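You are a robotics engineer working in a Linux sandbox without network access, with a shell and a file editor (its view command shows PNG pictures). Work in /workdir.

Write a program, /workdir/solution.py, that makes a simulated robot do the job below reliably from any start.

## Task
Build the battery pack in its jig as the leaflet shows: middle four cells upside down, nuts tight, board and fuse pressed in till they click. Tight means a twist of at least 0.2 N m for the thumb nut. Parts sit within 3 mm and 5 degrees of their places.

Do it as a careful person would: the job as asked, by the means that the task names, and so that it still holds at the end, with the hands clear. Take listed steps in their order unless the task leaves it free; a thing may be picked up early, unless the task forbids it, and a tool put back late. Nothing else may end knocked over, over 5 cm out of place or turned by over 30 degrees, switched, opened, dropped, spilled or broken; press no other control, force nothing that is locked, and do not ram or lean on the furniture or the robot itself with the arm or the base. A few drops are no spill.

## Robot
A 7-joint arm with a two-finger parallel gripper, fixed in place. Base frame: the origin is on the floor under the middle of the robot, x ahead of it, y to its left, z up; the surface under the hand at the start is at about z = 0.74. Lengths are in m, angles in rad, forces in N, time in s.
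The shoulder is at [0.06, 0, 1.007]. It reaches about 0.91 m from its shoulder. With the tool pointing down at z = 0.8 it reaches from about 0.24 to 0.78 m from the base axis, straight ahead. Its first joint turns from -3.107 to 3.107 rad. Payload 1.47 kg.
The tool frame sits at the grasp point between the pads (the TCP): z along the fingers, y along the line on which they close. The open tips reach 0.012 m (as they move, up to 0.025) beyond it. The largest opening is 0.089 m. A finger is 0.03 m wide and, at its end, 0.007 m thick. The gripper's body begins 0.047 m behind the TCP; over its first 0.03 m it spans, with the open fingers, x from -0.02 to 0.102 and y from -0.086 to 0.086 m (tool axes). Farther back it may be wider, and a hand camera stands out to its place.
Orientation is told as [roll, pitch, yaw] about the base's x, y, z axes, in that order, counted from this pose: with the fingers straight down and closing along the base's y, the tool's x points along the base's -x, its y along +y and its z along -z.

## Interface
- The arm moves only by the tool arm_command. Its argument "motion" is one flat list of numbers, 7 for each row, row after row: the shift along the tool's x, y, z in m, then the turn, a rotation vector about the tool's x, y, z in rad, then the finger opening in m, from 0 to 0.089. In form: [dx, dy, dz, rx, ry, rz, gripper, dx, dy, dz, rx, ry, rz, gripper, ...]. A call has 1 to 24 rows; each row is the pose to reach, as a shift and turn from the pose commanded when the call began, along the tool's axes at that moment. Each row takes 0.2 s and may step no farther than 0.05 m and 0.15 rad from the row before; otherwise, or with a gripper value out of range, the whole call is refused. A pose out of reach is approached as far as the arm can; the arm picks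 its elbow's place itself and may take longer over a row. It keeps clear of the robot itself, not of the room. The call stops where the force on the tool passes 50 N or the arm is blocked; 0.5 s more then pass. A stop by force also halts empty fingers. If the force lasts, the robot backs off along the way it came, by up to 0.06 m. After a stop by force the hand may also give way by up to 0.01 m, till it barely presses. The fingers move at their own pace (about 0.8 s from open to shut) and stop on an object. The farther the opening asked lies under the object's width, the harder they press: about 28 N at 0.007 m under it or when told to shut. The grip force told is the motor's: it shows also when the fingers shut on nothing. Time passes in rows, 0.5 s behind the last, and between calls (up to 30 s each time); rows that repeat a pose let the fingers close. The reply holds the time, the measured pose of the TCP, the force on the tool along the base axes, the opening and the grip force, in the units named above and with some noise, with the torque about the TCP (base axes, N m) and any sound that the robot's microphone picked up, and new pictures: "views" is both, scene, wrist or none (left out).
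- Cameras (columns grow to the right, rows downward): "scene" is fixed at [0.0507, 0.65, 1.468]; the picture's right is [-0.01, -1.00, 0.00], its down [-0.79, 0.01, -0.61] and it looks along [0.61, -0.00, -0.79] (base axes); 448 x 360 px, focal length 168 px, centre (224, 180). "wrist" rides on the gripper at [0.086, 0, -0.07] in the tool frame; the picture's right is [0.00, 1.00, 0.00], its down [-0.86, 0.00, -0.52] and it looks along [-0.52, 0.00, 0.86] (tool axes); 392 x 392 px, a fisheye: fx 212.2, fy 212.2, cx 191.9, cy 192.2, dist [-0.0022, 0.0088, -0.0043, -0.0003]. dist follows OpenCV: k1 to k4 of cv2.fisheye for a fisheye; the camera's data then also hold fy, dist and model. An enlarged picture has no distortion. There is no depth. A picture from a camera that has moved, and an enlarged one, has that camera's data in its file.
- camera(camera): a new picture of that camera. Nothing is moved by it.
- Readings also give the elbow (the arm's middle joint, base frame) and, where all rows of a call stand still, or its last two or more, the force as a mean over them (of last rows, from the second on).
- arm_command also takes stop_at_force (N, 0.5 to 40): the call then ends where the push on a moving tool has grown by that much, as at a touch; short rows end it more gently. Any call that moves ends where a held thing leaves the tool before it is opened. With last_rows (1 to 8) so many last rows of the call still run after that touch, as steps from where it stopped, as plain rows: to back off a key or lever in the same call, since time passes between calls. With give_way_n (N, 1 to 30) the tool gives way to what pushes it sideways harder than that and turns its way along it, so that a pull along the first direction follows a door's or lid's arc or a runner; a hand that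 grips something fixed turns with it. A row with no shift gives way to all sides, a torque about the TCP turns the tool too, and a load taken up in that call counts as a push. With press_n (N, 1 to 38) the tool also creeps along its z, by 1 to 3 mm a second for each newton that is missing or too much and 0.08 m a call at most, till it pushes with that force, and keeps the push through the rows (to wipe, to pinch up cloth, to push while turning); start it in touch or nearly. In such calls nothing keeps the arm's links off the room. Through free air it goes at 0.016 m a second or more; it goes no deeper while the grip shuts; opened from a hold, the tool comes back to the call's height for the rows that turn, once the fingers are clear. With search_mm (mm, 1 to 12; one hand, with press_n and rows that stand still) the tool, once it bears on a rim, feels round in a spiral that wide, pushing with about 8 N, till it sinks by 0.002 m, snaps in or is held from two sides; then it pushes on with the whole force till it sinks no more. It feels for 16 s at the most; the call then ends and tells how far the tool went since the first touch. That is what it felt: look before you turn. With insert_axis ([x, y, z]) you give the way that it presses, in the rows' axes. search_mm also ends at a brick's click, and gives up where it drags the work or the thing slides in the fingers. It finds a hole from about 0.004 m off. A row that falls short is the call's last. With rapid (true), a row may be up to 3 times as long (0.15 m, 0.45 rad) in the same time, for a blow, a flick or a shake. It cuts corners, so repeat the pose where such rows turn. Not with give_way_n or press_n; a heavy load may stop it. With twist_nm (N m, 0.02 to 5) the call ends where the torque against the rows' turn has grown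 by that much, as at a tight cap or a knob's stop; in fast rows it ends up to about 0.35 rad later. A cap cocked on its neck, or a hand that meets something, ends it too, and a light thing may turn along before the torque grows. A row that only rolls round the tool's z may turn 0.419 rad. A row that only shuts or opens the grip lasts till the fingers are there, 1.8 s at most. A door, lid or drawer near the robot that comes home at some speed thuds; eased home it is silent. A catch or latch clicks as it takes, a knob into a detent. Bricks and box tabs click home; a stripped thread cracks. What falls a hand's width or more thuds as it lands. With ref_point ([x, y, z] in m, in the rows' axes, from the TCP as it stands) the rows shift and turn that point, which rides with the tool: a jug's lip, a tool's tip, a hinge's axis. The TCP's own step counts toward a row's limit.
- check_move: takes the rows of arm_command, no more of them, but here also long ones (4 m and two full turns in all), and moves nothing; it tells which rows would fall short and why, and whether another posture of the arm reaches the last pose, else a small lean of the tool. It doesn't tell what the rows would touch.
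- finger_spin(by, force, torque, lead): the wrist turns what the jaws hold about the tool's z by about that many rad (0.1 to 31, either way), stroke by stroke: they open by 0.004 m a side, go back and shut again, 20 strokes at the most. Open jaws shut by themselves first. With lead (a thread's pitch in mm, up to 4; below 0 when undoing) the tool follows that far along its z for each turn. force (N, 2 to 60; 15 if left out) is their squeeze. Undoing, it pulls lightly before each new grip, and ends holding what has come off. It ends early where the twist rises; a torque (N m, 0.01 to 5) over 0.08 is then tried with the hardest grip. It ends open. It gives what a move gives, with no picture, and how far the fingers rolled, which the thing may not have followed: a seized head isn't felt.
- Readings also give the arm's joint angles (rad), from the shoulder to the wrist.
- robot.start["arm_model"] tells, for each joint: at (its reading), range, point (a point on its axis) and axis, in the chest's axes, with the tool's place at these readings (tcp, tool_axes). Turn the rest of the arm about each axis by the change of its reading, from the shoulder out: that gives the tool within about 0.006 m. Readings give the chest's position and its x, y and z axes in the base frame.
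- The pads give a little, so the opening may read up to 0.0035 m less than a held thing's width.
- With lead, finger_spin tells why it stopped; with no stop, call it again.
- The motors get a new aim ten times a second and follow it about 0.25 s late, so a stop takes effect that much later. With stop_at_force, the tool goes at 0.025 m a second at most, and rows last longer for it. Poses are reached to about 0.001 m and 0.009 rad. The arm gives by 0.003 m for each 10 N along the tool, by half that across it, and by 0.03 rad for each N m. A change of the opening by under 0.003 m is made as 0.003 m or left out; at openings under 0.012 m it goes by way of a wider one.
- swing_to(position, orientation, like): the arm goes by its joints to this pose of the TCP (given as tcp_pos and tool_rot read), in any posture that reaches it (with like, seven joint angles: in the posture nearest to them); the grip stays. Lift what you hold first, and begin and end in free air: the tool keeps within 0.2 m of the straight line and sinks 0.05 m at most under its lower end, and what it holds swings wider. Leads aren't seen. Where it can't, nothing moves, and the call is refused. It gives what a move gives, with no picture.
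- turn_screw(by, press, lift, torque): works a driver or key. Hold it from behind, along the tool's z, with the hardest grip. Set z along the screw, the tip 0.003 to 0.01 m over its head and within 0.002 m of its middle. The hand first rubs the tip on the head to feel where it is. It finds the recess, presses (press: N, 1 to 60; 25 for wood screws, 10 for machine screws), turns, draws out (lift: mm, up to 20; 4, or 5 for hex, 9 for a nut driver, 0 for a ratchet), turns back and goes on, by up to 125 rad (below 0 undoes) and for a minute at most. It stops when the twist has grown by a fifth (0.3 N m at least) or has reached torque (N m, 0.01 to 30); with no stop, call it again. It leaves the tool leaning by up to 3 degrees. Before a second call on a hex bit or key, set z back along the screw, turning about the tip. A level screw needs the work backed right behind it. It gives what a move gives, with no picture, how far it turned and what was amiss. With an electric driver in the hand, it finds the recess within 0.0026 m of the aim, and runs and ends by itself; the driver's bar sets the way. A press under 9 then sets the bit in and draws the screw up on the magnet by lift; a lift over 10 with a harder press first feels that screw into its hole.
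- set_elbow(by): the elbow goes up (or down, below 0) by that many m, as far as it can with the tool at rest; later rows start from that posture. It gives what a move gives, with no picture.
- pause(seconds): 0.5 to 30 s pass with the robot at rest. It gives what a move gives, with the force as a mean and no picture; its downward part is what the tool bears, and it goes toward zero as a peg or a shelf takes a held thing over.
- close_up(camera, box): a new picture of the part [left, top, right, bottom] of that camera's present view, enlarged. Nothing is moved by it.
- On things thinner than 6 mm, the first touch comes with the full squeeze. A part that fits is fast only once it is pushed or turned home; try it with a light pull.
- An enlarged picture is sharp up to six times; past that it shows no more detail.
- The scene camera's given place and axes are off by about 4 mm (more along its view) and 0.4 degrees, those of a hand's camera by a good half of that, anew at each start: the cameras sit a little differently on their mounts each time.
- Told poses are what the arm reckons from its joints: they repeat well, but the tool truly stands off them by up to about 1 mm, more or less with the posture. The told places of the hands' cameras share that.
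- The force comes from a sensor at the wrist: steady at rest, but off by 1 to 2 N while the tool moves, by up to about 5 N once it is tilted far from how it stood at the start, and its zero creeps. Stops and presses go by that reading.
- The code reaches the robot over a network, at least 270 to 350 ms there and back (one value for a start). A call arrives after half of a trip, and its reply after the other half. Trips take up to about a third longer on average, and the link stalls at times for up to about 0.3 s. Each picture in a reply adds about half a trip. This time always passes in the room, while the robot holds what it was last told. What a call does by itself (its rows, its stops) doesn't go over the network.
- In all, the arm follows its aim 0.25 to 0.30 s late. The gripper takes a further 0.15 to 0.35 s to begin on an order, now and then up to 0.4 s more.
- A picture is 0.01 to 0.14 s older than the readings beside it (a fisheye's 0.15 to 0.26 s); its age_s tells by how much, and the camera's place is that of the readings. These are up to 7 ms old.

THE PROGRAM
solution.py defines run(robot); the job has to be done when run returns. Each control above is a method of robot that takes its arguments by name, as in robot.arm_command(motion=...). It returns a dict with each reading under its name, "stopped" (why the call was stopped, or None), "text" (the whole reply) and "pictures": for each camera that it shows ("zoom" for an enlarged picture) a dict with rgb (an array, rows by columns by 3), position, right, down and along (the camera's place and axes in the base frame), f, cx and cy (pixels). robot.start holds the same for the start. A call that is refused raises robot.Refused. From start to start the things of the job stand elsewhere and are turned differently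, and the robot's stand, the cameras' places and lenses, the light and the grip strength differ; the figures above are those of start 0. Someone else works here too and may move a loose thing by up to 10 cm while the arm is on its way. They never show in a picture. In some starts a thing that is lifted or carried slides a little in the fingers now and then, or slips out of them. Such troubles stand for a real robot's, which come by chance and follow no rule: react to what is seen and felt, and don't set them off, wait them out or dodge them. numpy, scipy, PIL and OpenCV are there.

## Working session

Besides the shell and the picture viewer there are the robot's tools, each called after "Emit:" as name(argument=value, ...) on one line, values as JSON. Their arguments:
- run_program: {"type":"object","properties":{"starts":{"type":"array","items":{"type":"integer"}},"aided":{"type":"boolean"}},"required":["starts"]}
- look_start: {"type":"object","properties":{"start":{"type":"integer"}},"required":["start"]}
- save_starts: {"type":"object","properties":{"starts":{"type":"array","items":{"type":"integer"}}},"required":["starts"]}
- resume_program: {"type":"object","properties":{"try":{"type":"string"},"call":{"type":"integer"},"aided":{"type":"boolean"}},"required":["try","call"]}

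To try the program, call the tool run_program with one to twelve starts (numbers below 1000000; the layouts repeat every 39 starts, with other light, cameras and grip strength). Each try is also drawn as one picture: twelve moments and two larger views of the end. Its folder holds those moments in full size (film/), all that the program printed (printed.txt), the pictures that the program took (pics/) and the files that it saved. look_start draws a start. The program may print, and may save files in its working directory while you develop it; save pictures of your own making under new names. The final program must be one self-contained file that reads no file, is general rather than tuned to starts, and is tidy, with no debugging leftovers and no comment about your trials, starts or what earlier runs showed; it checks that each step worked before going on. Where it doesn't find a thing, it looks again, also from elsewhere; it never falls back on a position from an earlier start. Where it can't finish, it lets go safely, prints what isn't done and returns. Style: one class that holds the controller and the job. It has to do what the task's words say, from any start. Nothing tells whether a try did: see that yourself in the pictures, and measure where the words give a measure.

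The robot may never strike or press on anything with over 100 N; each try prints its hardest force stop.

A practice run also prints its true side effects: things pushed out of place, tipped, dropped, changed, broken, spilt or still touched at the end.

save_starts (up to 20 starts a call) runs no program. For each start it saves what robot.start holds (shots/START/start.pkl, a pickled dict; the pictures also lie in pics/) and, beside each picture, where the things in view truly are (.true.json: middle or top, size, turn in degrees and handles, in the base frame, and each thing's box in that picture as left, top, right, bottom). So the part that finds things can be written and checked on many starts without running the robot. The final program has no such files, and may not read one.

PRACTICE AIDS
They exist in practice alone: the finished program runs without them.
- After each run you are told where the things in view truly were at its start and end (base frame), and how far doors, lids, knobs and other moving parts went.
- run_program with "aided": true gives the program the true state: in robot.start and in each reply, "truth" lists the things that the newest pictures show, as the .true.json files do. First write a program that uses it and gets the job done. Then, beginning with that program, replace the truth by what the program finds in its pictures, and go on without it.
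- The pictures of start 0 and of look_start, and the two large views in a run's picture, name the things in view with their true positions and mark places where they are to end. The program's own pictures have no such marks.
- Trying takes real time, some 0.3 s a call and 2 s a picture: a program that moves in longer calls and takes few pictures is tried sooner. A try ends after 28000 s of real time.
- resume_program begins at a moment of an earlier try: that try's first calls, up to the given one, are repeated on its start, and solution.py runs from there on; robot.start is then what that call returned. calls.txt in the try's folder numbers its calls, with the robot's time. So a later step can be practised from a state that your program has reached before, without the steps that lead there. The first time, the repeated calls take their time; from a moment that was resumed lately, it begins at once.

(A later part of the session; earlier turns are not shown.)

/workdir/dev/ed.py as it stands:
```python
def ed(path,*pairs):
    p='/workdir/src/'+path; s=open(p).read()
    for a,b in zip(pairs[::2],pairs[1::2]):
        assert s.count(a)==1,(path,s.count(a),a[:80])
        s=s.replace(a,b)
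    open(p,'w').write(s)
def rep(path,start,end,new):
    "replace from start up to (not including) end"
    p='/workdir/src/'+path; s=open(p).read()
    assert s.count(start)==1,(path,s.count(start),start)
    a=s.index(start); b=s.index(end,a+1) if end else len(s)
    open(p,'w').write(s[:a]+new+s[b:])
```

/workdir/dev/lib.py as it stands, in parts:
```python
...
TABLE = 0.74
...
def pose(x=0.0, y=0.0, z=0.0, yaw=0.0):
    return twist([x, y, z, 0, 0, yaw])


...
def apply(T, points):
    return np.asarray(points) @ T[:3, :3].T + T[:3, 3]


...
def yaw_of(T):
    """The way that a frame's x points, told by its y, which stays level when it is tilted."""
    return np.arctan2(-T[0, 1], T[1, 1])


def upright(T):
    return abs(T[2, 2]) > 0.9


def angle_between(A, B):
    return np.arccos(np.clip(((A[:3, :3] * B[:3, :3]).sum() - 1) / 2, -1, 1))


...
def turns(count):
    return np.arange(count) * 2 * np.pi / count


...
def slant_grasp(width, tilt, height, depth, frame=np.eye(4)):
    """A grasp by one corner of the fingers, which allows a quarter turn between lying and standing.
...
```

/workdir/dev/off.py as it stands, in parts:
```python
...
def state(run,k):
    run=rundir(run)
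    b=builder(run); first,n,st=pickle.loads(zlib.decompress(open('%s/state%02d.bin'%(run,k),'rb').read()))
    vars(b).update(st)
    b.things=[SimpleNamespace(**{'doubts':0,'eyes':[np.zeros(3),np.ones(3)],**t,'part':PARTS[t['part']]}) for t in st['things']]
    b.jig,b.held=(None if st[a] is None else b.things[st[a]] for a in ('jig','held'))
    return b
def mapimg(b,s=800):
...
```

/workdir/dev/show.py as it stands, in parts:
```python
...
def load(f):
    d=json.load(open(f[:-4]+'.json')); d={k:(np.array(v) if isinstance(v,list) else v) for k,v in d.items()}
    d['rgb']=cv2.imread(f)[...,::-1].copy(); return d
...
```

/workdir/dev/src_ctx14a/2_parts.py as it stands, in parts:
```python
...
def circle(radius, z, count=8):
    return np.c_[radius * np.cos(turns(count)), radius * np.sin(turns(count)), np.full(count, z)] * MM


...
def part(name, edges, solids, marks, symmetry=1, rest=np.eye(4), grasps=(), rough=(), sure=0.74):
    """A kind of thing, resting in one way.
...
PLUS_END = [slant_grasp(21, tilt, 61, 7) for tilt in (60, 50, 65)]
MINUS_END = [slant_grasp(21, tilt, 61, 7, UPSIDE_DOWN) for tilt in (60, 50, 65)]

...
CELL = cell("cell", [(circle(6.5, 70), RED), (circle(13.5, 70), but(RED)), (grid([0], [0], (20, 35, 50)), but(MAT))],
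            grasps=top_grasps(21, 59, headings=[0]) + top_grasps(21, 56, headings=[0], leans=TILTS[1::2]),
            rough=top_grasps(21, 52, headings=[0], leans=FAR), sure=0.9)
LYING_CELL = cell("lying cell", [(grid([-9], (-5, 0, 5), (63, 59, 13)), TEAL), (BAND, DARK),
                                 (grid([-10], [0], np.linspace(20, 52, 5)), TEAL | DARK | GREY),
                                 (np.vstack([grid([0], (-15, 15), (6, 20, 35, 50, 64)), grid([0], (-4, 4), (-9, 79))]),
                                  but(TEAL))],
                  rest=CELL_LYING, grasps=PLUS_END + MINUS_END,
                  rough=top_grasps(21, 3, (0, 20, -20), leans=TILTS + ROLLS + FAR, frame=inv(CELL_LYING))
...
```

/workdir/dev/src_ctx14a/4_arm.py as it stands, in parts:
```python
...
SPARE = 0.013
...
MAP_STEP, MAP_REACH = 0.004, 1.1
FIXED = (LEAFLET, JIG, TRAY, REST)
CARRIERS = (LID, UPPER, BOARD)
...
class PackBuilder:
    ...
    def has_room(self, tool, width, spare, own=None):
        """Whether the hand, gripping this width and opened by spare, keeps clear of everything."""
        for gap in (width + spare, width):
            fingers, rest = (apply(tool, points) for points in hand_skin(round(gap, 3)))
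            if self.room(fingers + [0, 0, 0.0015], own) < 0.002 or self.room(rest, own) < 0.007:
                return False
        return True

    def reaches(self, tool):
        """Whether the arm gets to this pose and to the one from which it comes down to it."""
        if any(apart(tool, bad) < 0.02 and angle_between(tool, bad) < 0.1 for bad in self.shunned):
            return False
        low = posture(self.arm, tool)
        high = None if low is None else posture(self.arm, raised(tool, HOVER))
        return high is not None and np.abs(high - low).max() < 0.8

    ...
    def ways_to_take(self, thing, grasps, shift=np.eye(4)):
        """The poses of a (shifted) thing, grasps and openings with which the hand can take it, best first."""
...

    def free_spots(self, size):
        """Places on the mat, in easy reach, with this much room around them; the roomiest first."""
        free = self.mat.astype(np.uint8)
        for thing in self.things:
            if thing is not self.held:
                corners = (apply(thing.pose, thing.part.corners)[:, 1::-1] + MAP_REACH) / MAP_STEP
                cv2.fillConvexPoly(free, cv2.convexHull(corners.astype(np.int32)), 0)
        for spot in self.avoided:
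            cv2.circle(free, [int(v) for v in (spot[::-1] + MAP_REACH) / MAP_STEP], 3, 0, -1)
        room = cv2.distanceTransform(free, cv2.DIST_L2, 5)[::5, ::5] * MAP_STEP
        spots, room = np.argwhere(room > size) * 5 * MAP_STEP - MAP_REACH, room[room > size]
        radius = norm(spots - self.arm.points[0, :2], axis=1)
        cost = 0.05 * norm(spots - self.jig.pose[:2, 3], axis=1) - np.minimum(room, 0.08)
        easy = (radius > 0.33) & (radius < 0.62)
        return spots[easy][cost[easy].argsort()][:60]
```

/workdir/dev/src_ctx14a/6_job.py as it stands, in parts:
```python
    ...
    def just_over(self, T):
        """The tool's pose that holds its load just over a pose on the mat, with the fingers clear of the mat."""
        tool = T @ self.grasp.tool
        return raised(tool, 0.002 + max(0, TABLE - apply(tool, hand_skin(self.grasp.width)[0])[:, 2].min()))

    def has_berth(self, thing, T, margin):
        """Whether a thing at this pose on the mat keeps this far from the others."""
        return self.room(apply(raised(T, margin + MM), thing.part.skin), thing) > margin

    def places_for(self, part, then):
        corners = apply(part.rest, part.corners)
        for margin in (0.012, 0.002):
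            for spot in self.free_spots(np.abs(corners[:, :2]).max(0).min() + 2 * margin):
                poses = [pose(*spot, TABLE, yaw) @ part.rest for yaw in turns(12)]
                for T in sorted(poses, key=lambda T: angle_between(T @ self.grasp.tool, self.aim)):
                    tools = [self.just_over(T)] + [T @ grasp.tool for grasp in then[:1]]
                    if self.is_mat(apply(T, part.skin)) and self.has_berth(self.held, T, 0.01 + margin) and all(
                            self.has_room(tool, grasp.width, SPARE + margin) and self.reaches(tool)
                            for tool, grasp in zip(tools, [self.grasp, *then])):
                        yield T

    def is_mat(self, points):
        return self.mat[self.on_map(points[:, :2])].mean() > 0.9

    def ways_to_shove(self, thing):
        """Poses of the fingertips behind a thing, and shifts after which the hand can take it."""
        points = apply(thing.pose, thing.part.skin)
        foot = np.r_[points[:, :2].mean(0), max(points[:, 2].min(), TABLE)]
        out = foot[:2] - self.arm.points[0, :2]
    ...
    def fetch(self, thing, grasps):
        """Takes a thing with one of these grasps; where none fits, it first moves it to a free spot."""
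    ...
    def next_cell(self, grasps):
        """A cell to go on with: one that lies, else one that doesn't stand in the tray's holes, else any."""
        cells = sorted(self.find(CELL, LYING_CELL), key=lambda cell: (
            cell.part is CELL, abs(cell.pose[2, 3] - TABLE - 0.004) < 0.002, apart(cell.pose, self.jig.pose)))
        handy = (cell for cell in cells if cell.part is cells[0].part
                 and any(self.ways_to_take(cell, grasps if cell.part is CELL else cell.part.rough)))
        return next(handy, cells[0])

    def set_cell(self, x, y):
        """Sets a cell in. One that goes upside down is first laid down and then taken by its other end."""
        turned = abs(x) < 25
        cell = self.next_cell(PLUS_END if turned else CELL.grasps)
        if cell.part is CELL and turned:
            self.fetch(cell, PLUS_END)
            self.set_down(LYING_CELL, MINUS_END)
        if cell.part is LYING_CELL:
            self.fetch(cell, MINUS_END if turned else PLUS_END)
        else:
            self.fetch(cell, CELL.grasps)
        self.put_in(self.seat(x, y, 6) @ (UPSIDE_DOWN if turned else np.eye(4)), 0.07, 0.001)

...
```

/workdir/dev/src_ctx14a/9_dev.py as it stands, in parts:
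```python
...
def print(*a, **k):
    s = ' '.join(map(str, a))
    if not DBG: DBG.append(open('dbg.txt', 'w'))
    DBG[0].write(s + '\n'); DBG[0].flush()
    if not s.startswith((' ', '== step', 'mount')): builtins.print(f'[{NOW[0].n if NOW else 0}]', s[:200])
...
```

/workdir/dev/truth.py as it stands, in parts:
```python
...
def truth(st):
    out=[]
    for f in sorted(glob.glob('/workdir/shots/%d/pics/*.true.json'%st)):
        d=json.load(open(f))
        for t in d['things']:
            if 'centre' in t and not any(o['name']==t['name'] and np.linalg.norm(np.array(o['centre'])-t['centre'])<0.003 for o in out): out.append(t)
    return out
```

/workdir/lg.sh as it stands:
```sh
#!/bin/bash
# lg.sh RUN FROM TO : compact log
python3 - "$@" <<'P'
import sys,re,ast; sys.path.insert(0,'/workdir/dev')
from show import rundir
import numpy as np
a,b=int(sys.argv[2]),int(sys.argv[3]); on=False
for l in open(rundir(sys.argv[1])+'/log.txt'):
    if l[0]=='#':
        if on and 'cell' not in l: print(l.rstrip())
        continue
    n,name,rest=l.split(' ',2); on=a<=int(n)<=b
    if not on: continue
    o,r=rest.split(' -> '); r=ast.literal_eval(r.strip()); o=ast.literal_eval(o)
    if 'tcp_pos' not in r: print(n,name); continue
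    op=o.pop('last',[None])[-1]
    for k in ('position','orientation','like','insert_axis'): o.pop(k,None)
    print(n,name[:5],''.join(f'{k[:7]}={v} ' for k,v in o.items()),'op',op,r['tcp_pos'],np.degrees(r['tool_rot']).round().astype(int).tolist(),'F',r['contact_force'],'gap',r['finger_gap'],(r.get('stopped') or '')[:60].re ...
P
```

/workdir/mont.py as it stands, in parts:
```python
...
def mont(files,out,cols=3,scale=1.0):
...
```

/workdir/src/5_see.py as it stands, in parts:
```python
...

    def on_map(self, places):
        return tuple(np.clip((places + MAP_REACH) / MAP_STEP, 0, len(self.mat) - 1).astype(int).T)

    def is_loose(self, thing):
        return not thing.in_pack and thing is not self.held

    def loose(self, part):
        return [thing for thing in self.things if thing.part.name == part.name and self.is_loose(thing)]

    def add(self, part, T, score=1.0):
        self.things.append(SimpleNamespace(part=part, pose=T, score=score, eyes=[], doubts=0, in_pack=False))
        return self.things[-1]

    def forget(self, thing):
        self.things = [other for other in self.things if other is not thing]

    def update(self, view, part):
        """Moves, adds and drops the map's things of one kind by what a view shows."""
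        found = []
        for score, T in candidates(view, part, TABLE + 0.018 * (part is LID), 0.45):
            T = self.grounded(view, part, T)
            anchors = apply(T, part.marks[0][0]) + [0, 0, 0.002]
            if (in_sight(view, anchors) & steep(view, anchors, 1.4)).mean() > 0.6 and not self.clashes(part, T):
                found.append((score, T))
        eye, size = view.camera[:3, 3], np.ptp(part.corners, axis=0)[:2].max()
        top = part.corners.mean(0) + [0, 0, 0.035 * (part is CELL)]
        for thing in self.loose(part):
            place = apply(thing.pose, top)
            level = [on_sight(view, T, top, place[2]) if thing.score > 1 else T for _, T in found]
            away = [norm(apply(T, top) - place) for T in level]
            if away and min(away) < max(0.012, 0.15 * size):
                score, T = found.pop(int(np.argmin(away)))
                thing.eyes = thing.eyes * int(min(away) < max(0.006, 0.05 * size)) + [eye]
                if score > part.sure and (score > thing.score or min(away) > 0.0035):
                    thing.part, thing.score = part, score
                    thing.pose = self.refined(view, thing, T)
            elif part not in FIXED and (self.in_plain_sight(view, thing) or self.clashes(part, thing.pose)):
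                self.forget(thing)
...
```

View /workdir/pics/a.png

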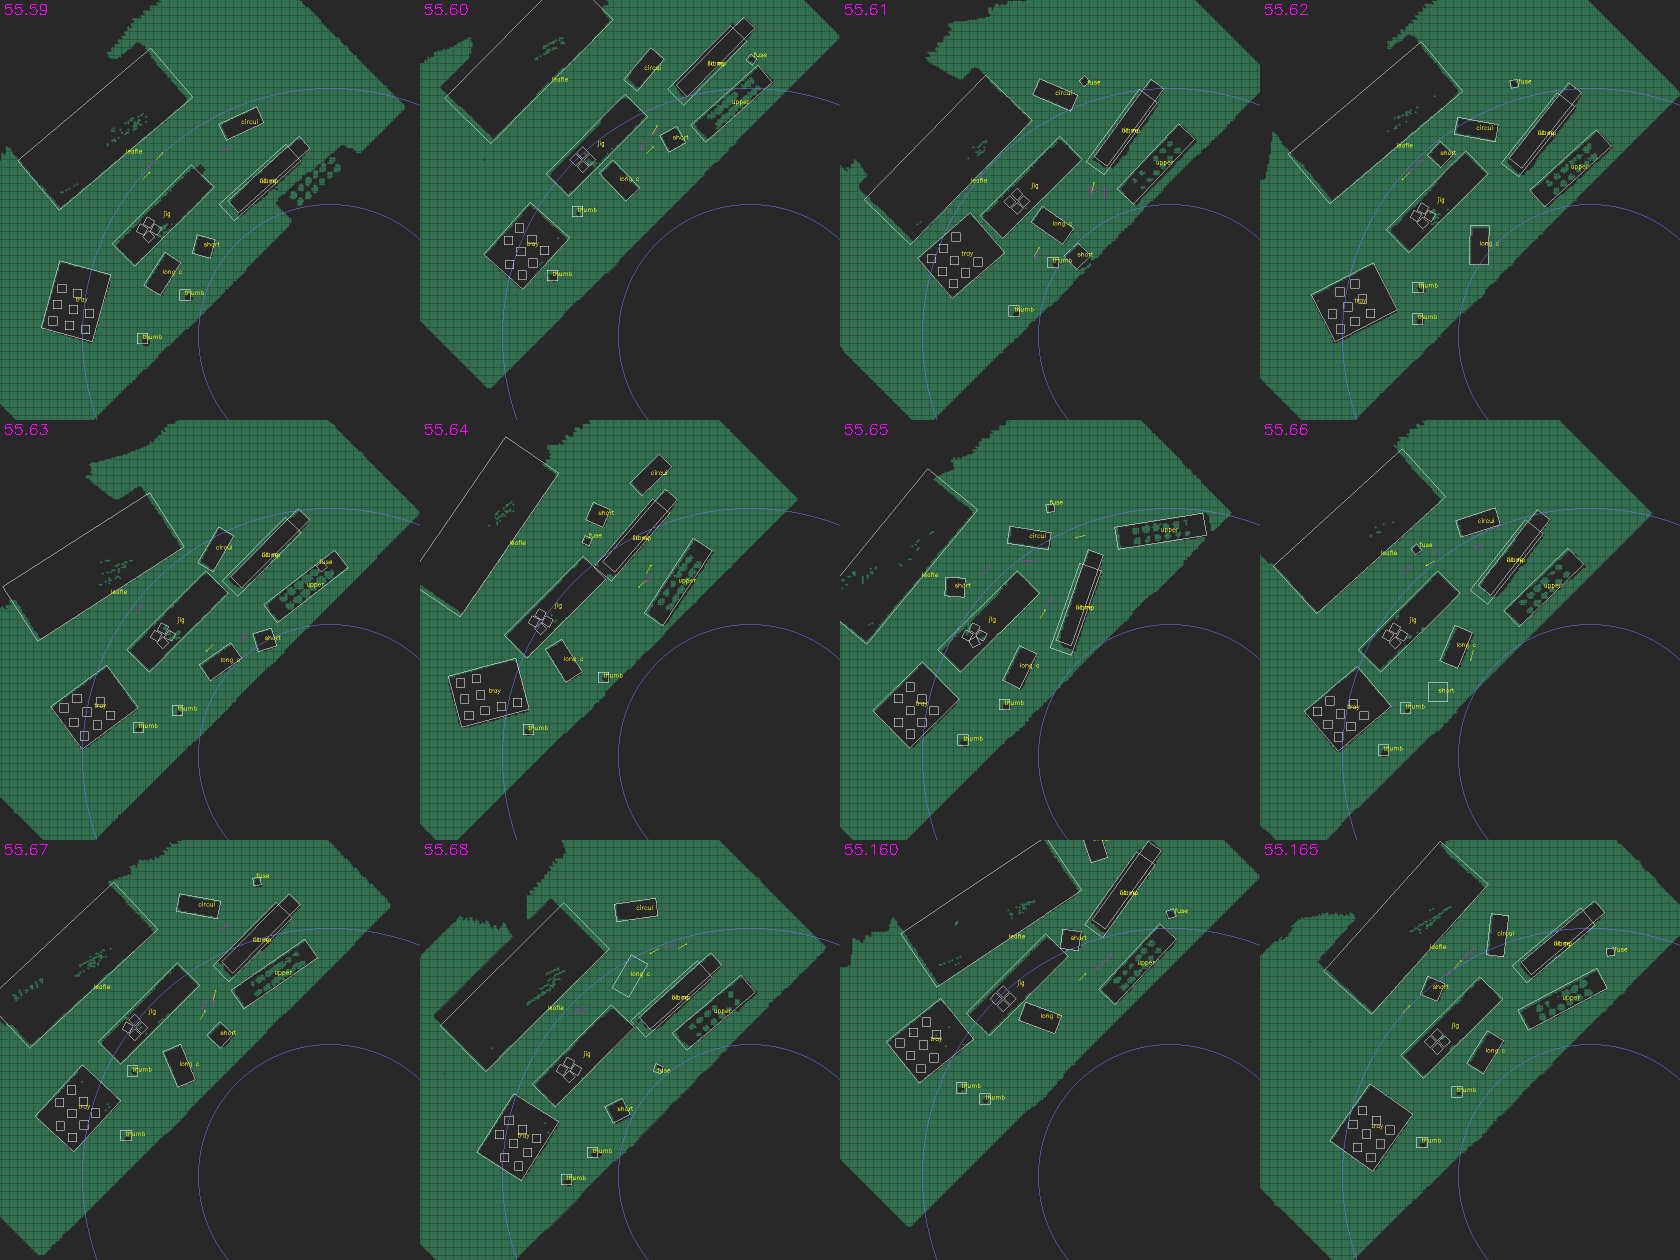

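```bash
cd /workdir/dev; cat > e.py <<'E'
from ed import *
ed('2_parts.py',
"MINUS_END = [","TO_LAY = [slant_grasp(21, 45, 64, 7)]\nMINUS_END = [")
rep('4_arm.py','    def free_spots(self, size):',None,
'''    def on_map(self, places):
        return tuple(np.moveaxis(np.clip((places + MAP_REACH) / MAP_STEP, 0, len(self.mat) - 1).astype(int), -1, 0))

    def footprints(self):
        """The things that aren't in the hand, each with its outline on the map."""
        for thing in self.things:
            if thing is not self.held:
                corners = (apply(thing.pose, thing.part.corners)[:, 1::-1] + MAP_REACH) / MAP_STEP
                yield thing, cv2.convexHull(corners.astype(np.int32))

    def free_spots(self, size):
        """Places on the mat with this much room around them, and for each how cramped and remote it is."""
        free = self.mat.astype(np.uint8)
        for _, hull in self.footprints():
            cv2.fillConvexPoly(free, hull, 0)
        for spot in self.avoided:
            cv2.circle(free, [int(v) for v in (spot[::-1] + MAP_REACH) / MAP_STEP], 3, 0, -1)
        room = cv2.distanceTransform(free, cv2.DIST_L2, 5)[::4, ::4] * MAP_STEP
        spots, room = np.argwhere(room > size) * 4 * MAP_STEP - MAP_REACH, room[room > size]
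        radius = norm(spots - self.arm.points[0, :2], axis=1)
        cost = 0.05 * norm(spots - self.jig.pose[:2, 3], axis=1) - np.minimum(room, 0.08)
        easy = (radius > 0.31) & (radius < 0.7)
        return spots[easy], (cost + 0.5 * np.maximum(radius - 0.6, 0))[easy]

    def roll_risk(self, spots, ways):
        """For each spot and way, how likely a thing that rolls from there is to leave the table or the arm's reach."""
        mat = cv2.morphologyEx(self.mat.astype(np.uint8), cv2.MORPH_CLOSE, np.ones((5, 5)))
        onward = np.where(mat, 0.98, 1.0)
        for thing, hull in sorted(self.footprints(), key=lambda entry: entry[0].part in FIXED + CARRIERS):
            share = 0 if thing.part in FIXED + CARRIERS else 0.93
            cv2.polylines(cv2.fillConvexPoly(onward, hull, share), [hull], True, share, 5)
        steps = np.c_[np.cos(ways), np.sin(ways)][:, None] * np.arange(0, 0.6, 0.006)[:, None]
        points = spots[:, None, None] + steps
        onward = onward[self.on_map(points)]
        off = (onward == 1) | (norm(points - self.arm.points[0, :2], axis=-1) > 0.8)
        return (np.cumprod(onward, -1) * off).max(-1)
''')
ed('5_see.py','''    def on_map(self, places):
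        return tuple(np.clip((places + MAP_REACH) / MAP_STEP, 0, len(self.mat) - 1).astype(int).T)

''','')
rep('6_job.py','    def places_for(self, part, then):','    def is_mat(',
'''    def places_for(self, part, then):
        """Poses on the mat with room to leave the held thing and to take it with the first grasp of then.

        The best come first: those from which a round thing can't roll far, and those with room to spare.
        """
        spots, cost = self.free_spots(np.abs(apply(part.rest, part.corners)[:, :2]).max(0).min() + 0.004)
        yaws, ways, margins = turns(24), turns(36), (0.012, 0.002)
        chances = np.sin(ways[:, None] - yaws) ** (0 if upright(part.rest) else 6) + 0.08
        risk = self.roll_risk(spots, ways) @ (chances / chances.sum(0)) * (0.1 if part.symmetry else 1)
        turning = [angle_between(pose(yaw=yaw) @ part.rest @ self.grasp.tool, self.aim) for yaw in yaws]
        cost = (cost[:, None] + risk + 0.003 * np.array(turning))[..., None] + [0, 0.06]
        for spot, yaw, margin in zip(*np.unravel_index(cost.argsort(None), cost.shape)):
            T, margin = pose(*spots[spot], TABLE, yaws[yaw]) @ part.rest, margins[margin]
            if self.is_mat(apply(T, part.skin)) and self.has_berth(self.held, T, 0.01 + margin):
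                tools = [(T @ grasp.tool, grasp) for grasp in then[:1]] + [(self.just_over(T), self.grasp)]
                if all(self.has_room(tool, grasp.width, SPARE + margin) and self.reaches(tool) for tool, grasp in tools):
                    yield T

''')
ed('6_job.py','''        cell = self.next_cell(PLUS_END if turned else CELL.grasps)
        if cell.part is CELL and turned:
            self.fetch(cell, PLUS_END)
''','''        cell = self.next_cell(TO_LAY if turned else CELL.grasps)
        if cell.part is CELL and turned:
            self.fetch(cell, TO_LAY + PLUS_END)
''')
E
python3 e.py; cd ..; ./build.sh lib; cd dev; cat > t_spots3.py <<'E'
from off import *
import multiprocessing as mp
def one(run):
    b=state(run,5); b.avoided=[]
    im,px=mapimg(b)
    cell=b.next_cell(TO_LAY); way=next(b.ways_to_take(cell,TO_LAY+PLUS_END))
    b.held,b.gap,b.grasp=cell,0.021,way[1]; b.aim=way[0]@way[1].tool
    t0=time.time(); T=next(b.places_for(LYING_CELL,MINUS_END),None)
    if T is None: print(run,'NONE'); return im[60:900,40:880]
    ways=turns(36); w=np.sin(ways-yaw_of(T))**6+0.08
    m=apply(T,[0,0,.035]); r=b.roll_risk(m[None,:2],ways)@w/w.sum()
    cv2.arrowedLine(im,px(T[:3,3]),px(apply(T,[0,0,.07])),(255,0,255),4)
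    print(run,way[1] is TO_LAY[0],'risk %.2f r %.2f t %.0f'%(r[0],norm(m[:2]-[.06,0]),time.time()-t0),end=' | ',flush=True)
    return im[60:900,40:880]
if __name__=='__main__':
    runs=sys.argv[1:]
    with mp.Pool(2) as p: ims=p.map(one,runs,1)
    mont(ims,'/workdir/pics/a.png',6,0.36,runs)
E
time python3 t_spots3.py 55.59 55.60 55.61 55.62 55.63 55.64 55.65 55.66 55.67 55.68 55.160 55.165 43.156 43.157 37.119 38.120 38.123 38.124 38.125 38.127 38.128 38.129 38.130 38.131 38.132 43.134 43.135 43.136 37.122 34.94
```

```text
2334 solution.py
55.59 True risk 0.00 r 0.61 t 0 | 55.61 True risk 0.16 r 0.40 t 5 | 55.60 True risk 0.12 r 0.56 t 6 | 55.62 True risk 0.00 r 0.61 t 0 | 55.64 True risk 0.00 r 0.52 t 0 | 55.65 True risk 0.01 r 0.47 t 0 | 55.66 True risk 0.01 r 0.65 t 1 | 55.63 True risk 0.00 r 0.60 t 3 | 55.67 True risk 0.09 r 0.53 t 2 | 55.160 True risk 0.01 r 0.57 t 0 | 55.165 True risk 0.01 r 0.61 t 0 | 43.156 True risk 0.00 r 0.61 t 0 | 55.68 True risk 0.03 r 0.61 t 2 | 43.157 True risk 0.00 r 0.62 t 0 | 37.119 True risk 0.00 r 0.61 t 0 | 38.123 True risk 0.00 r 0.62 t 0 | 38.124 True risk 0.01 r 0.62 t 0 | 38.125 True risk 0.00 r 0.61 t 0 | 38.127 True risk 0.01 r 0.55 t 1 | 38.120 True risk 0.01 r 0.65 t 4 | 38.128 True risk 0.05 r 0.65 t 3 | 38.130 True risk 0.09 r 0.50 t 3 | 38.131 True risk 0.00 r 0.61 t 0 | 38.132 True risk 0.08 r 0.49 t 3 | 43.134 True risk 0.00 r 0.60 t 1 | 38.129 True risk 0.15 r 0.50 t 10 | 43.135 True risk 0.03 r 0.56 t 2 | 37.122 True risk 0.01 r 0.62 t 0 | 34.94 True risk 0.00 r 0.67 t 0 | 43.136 True risk 0.14 r 0.50 t 3 | 
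real	0m29.834s
user	0m55.410s
sys	0m1.620s
```

View /workdir/pics/a.png

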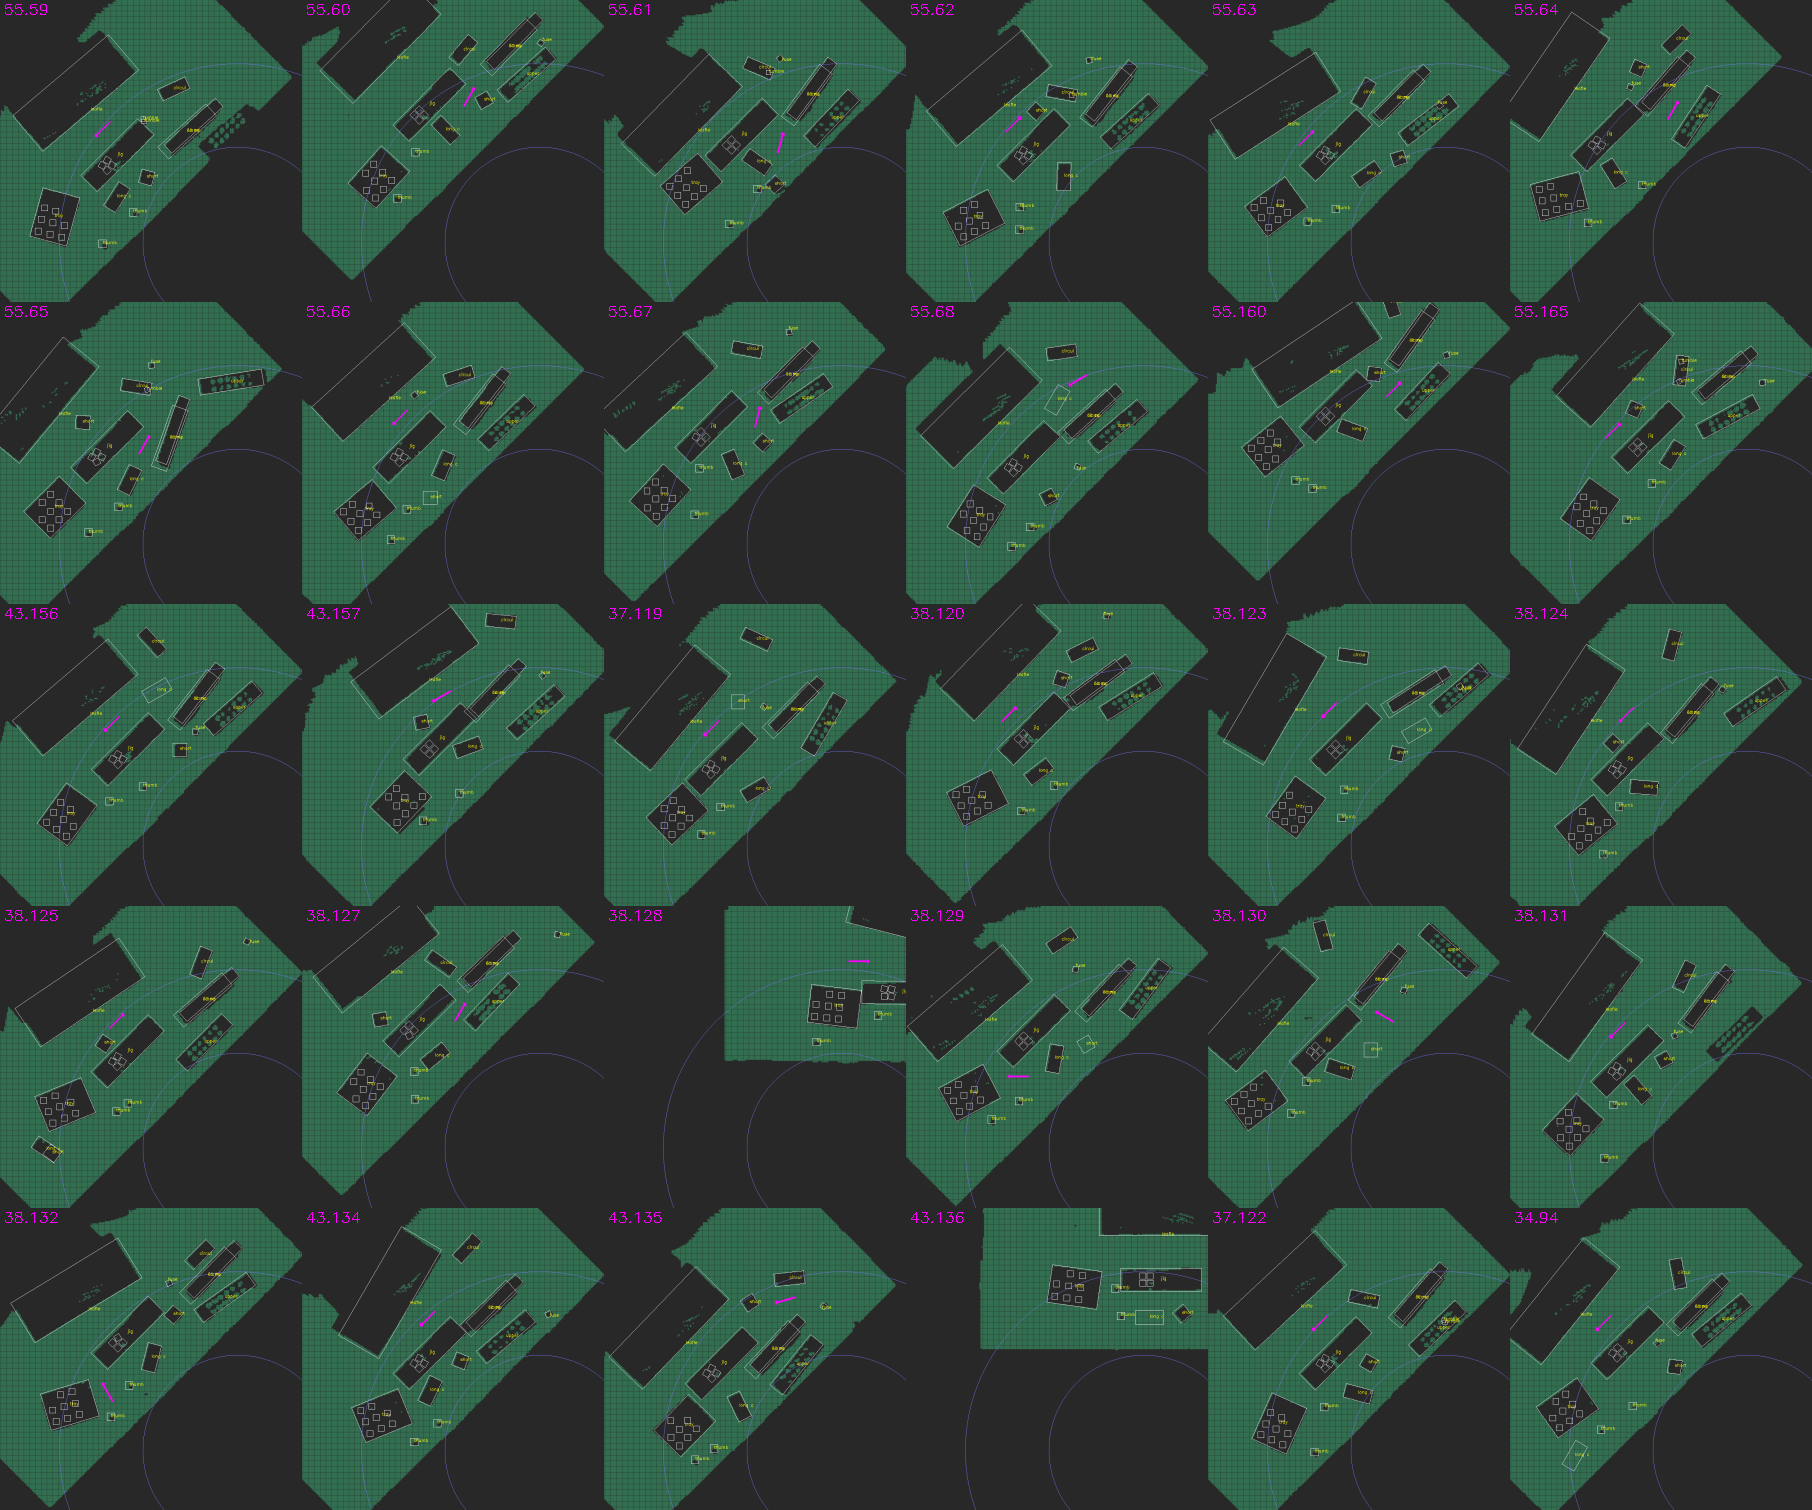

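```bash
cd /workdir; sed -n '/step 13/,$p' runs/055_start63/dbg.txt | cut -c1-220; python3 - <<'E'
import pickle,numpy as np
f=open('/workdir/runs/055_start63/truth.pkl','rb'); last=None
while True:
    try: n,t=pickle.load(f)
    except EOFError: break
    t=t['things'] if isinstance(t,dict) else t
    s=[(c['name'][:5],c['centre'],c.get('tilt'),c.get('turn')) for c in t if c['name'] in('flat fuse','upper cell holder')]
    if len(s)==2 and s!=last: print(n,s); last=s
E
./lg.sh 55.63 400 424 | cut -c1-170
```

```text
== step 13 upper cell holder call 397 t 748.0 cpu 42
   tumbled 415 [[0.12, 0.588, 0.8, 0.53], [0.135, -0.808, 0.574, 0.018], [0.984, 0.039, -0.176, 0.753]] 0.0002012333585983612
upper cell holder: the fingers didn't close on the tumbled fuse
   perched 432 fuse 0.74 [0.531 0.013 0.748] [0.77 0.63 0.01]
   tumbled 449 [[0.422, -0.801, -0.424, 0.533], [0.593, 0.598, -0.539, 0.016], [0.686, -0.023, 0.728, 0.75]] 0.0002499902503752305
upper cell holder: there is no room to take the fuse
   tumbled 469 [[0.422, -0.801, -0.424, 0.533], [0.593, 0.598, -0.539, 0.016], [0.686, -0.023, 0.728, 0.75]] 0.0002476467882015239
upper cell holder: the fingers didn't close on the tumbled fuse
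   tumbled 503 [[0.406, 0.742, 0.533, 0.538], [0.571, -0.661, 0.486, 0.013], [0.714, 0.107, -0.692, 0.751]] 0.0003919347823683898
upper cell holder: the fingers didn't close on the tumbled fuse
   perched 518 fuse 1.0 [0.535 0.012 0.747] [0.76 0.64 0.04]
   tumbled 535 [[-0.462, 0.708, -0.534, 0.538], [-0.506, -0.705, -0.497, 0.015], [-0.728, 0.04, 0.684, 0.749]] 0.0003516279972470719
upper cell holder: there is no room to take the fuse
   tumbled 555 [[-0.495, 0.679, -0.542, 0.538], [-0.314, -0.722, -0.616, 0.015], [-0.81, -0.135, 0.571, 0.751]] 0.0003698858213089613
upper cell holder: the fingers didn't close on the tumbled fuse
   tumbled 589 [[0.476, -0.658, -0.584, 0.538], [0.503, 0.748, -0.432, 0.015], [0.721, -0.088, 0.687, 0.75]] 0.0003591588814105681
  [593] arm_command [0.5386, 0.0155, 0.78] F [0.1, 0.0, 1.0] gap 0.0068 {'stopped': 'stopped in row 1: the force on the tool passed its limit at 50 N (the readi'}
upper cell holder: the fingers didn't close on the tumbled fuse
== end call 604 t 1171.2 cpu 112
   cells 0
400 camera
401 pause seconds=0.5  op None [0.4823, 0.0585, 0.8681] [0, 15, -135] F [0.7, 1.0, 0.1] gap 0.0496  
402 close_up
403 arm_c rows=3  op 0.089 [0.5254, 0.0126, 0.8435] [0, 15, -135] F [0.2, 0.8, -0.2] gap 0.0888  
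404 pause seconds=0.5  op None [0.5252, 0.013, 0.8438] [0, 15, -135] F [0.5, 0.9, 0.0] gap 0.0888  
405 close_up
406 arm_c rows=2  op 0.089 [0.5252, 0.013, 0.8906] [0, 15, -135] F [0.2, 0.4, -0.7] gap 0.0888  
407 swing  op None [0.525, 0.0119, 0.8871] [0, 0, 45] F [0.1, 0.2, -0.1] gap 0.0888  
408 arm_c rows=2  op 0.089 [0.5253, 0.0114, 0.843] [0, 0, 45] F [0.1, 0.0, 0.0] gap 0.0888  
409 pause seconds=0.5  op None [0.5253, 0.0116, 0.843] [0, 0, 45] F [0.1, 0.0, 0.1] gap 0.0888  
410 close_up
411 arm_c rows=2  op 0.089 [0.5241, 0.0117, 0.8877] [0, 0, 45] F [-0.1, 0.0, 0.0] gap 0.0888  
412 swing  op None [0.525, 0.03, 0.8873] [0, 0, -45] F [0.1, 0.3, 0.1] gap 0.0888  
413 arm_c rows=2  op 0.089 [0.5247, 0.029, 0.8439] [0, 0, -45] F [0.0, 0.0, 0.5] gap 0.0888  
414 pause seconds=0.5  op None [0.5246, 0.029, 0.8436] [0, 0, -45] F [-0.1, 0.0, 0.3] gap 0.0888  
415 close_up
416 arm_c rows=2  op 0.089 [0.525, 0.0295, 0.8868] [0, 0, -45] F [0.2, 0.0, -0.2] gap 0.0888  
417 swing  op None [0.5298, 0.0176, 0.8871] [0, 0, 36] F [0.1, -0.2, -0.3] gap 0.0888  
418 arm_c rows=2  op 0.089 [0.5296, 0.0178, 0.84] [0, 0, 36] F [0.1, 0.1, 0.6] gap 0.0888  
419 arm_c rows=5  op 0.032 [0.53, 0.0177, 0.8098] [0, 0, 36] F [0.1, 0.0, 0.2] gap 0.032  
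420 arm_c stop_at=6 rows=11  op 0.032 [0.5299, 0.018, 0.7792] [0, 0, 36] F [0.4, 0.2, 0.2] gap 0.032  
421 arm_c rows=1  op 0.007 [0.5299, 0.018, 0.7799] [0, 0, 36] F [0.0, -0.2, 0.7] gap 0.0064  
422 arm_c rows=1  op 0.032 [0.53, 0.018, 0.7798] [0, 0, 36] F [0.2, 0.0, 0.2] gap 0.0324  
423 arm_c rows=3  op 0.032 [0.5297, 0.0181, 0.84] [0, 0, 36] F [0.3, 0.0, 0.1] gap 0.0324  
424 arm_c rows=2  op 0.032 [0.5295, 0.018, 0.8993] [0, 0, 36] F [0.3, 0.0, 0.0] gap 0.0324  
```

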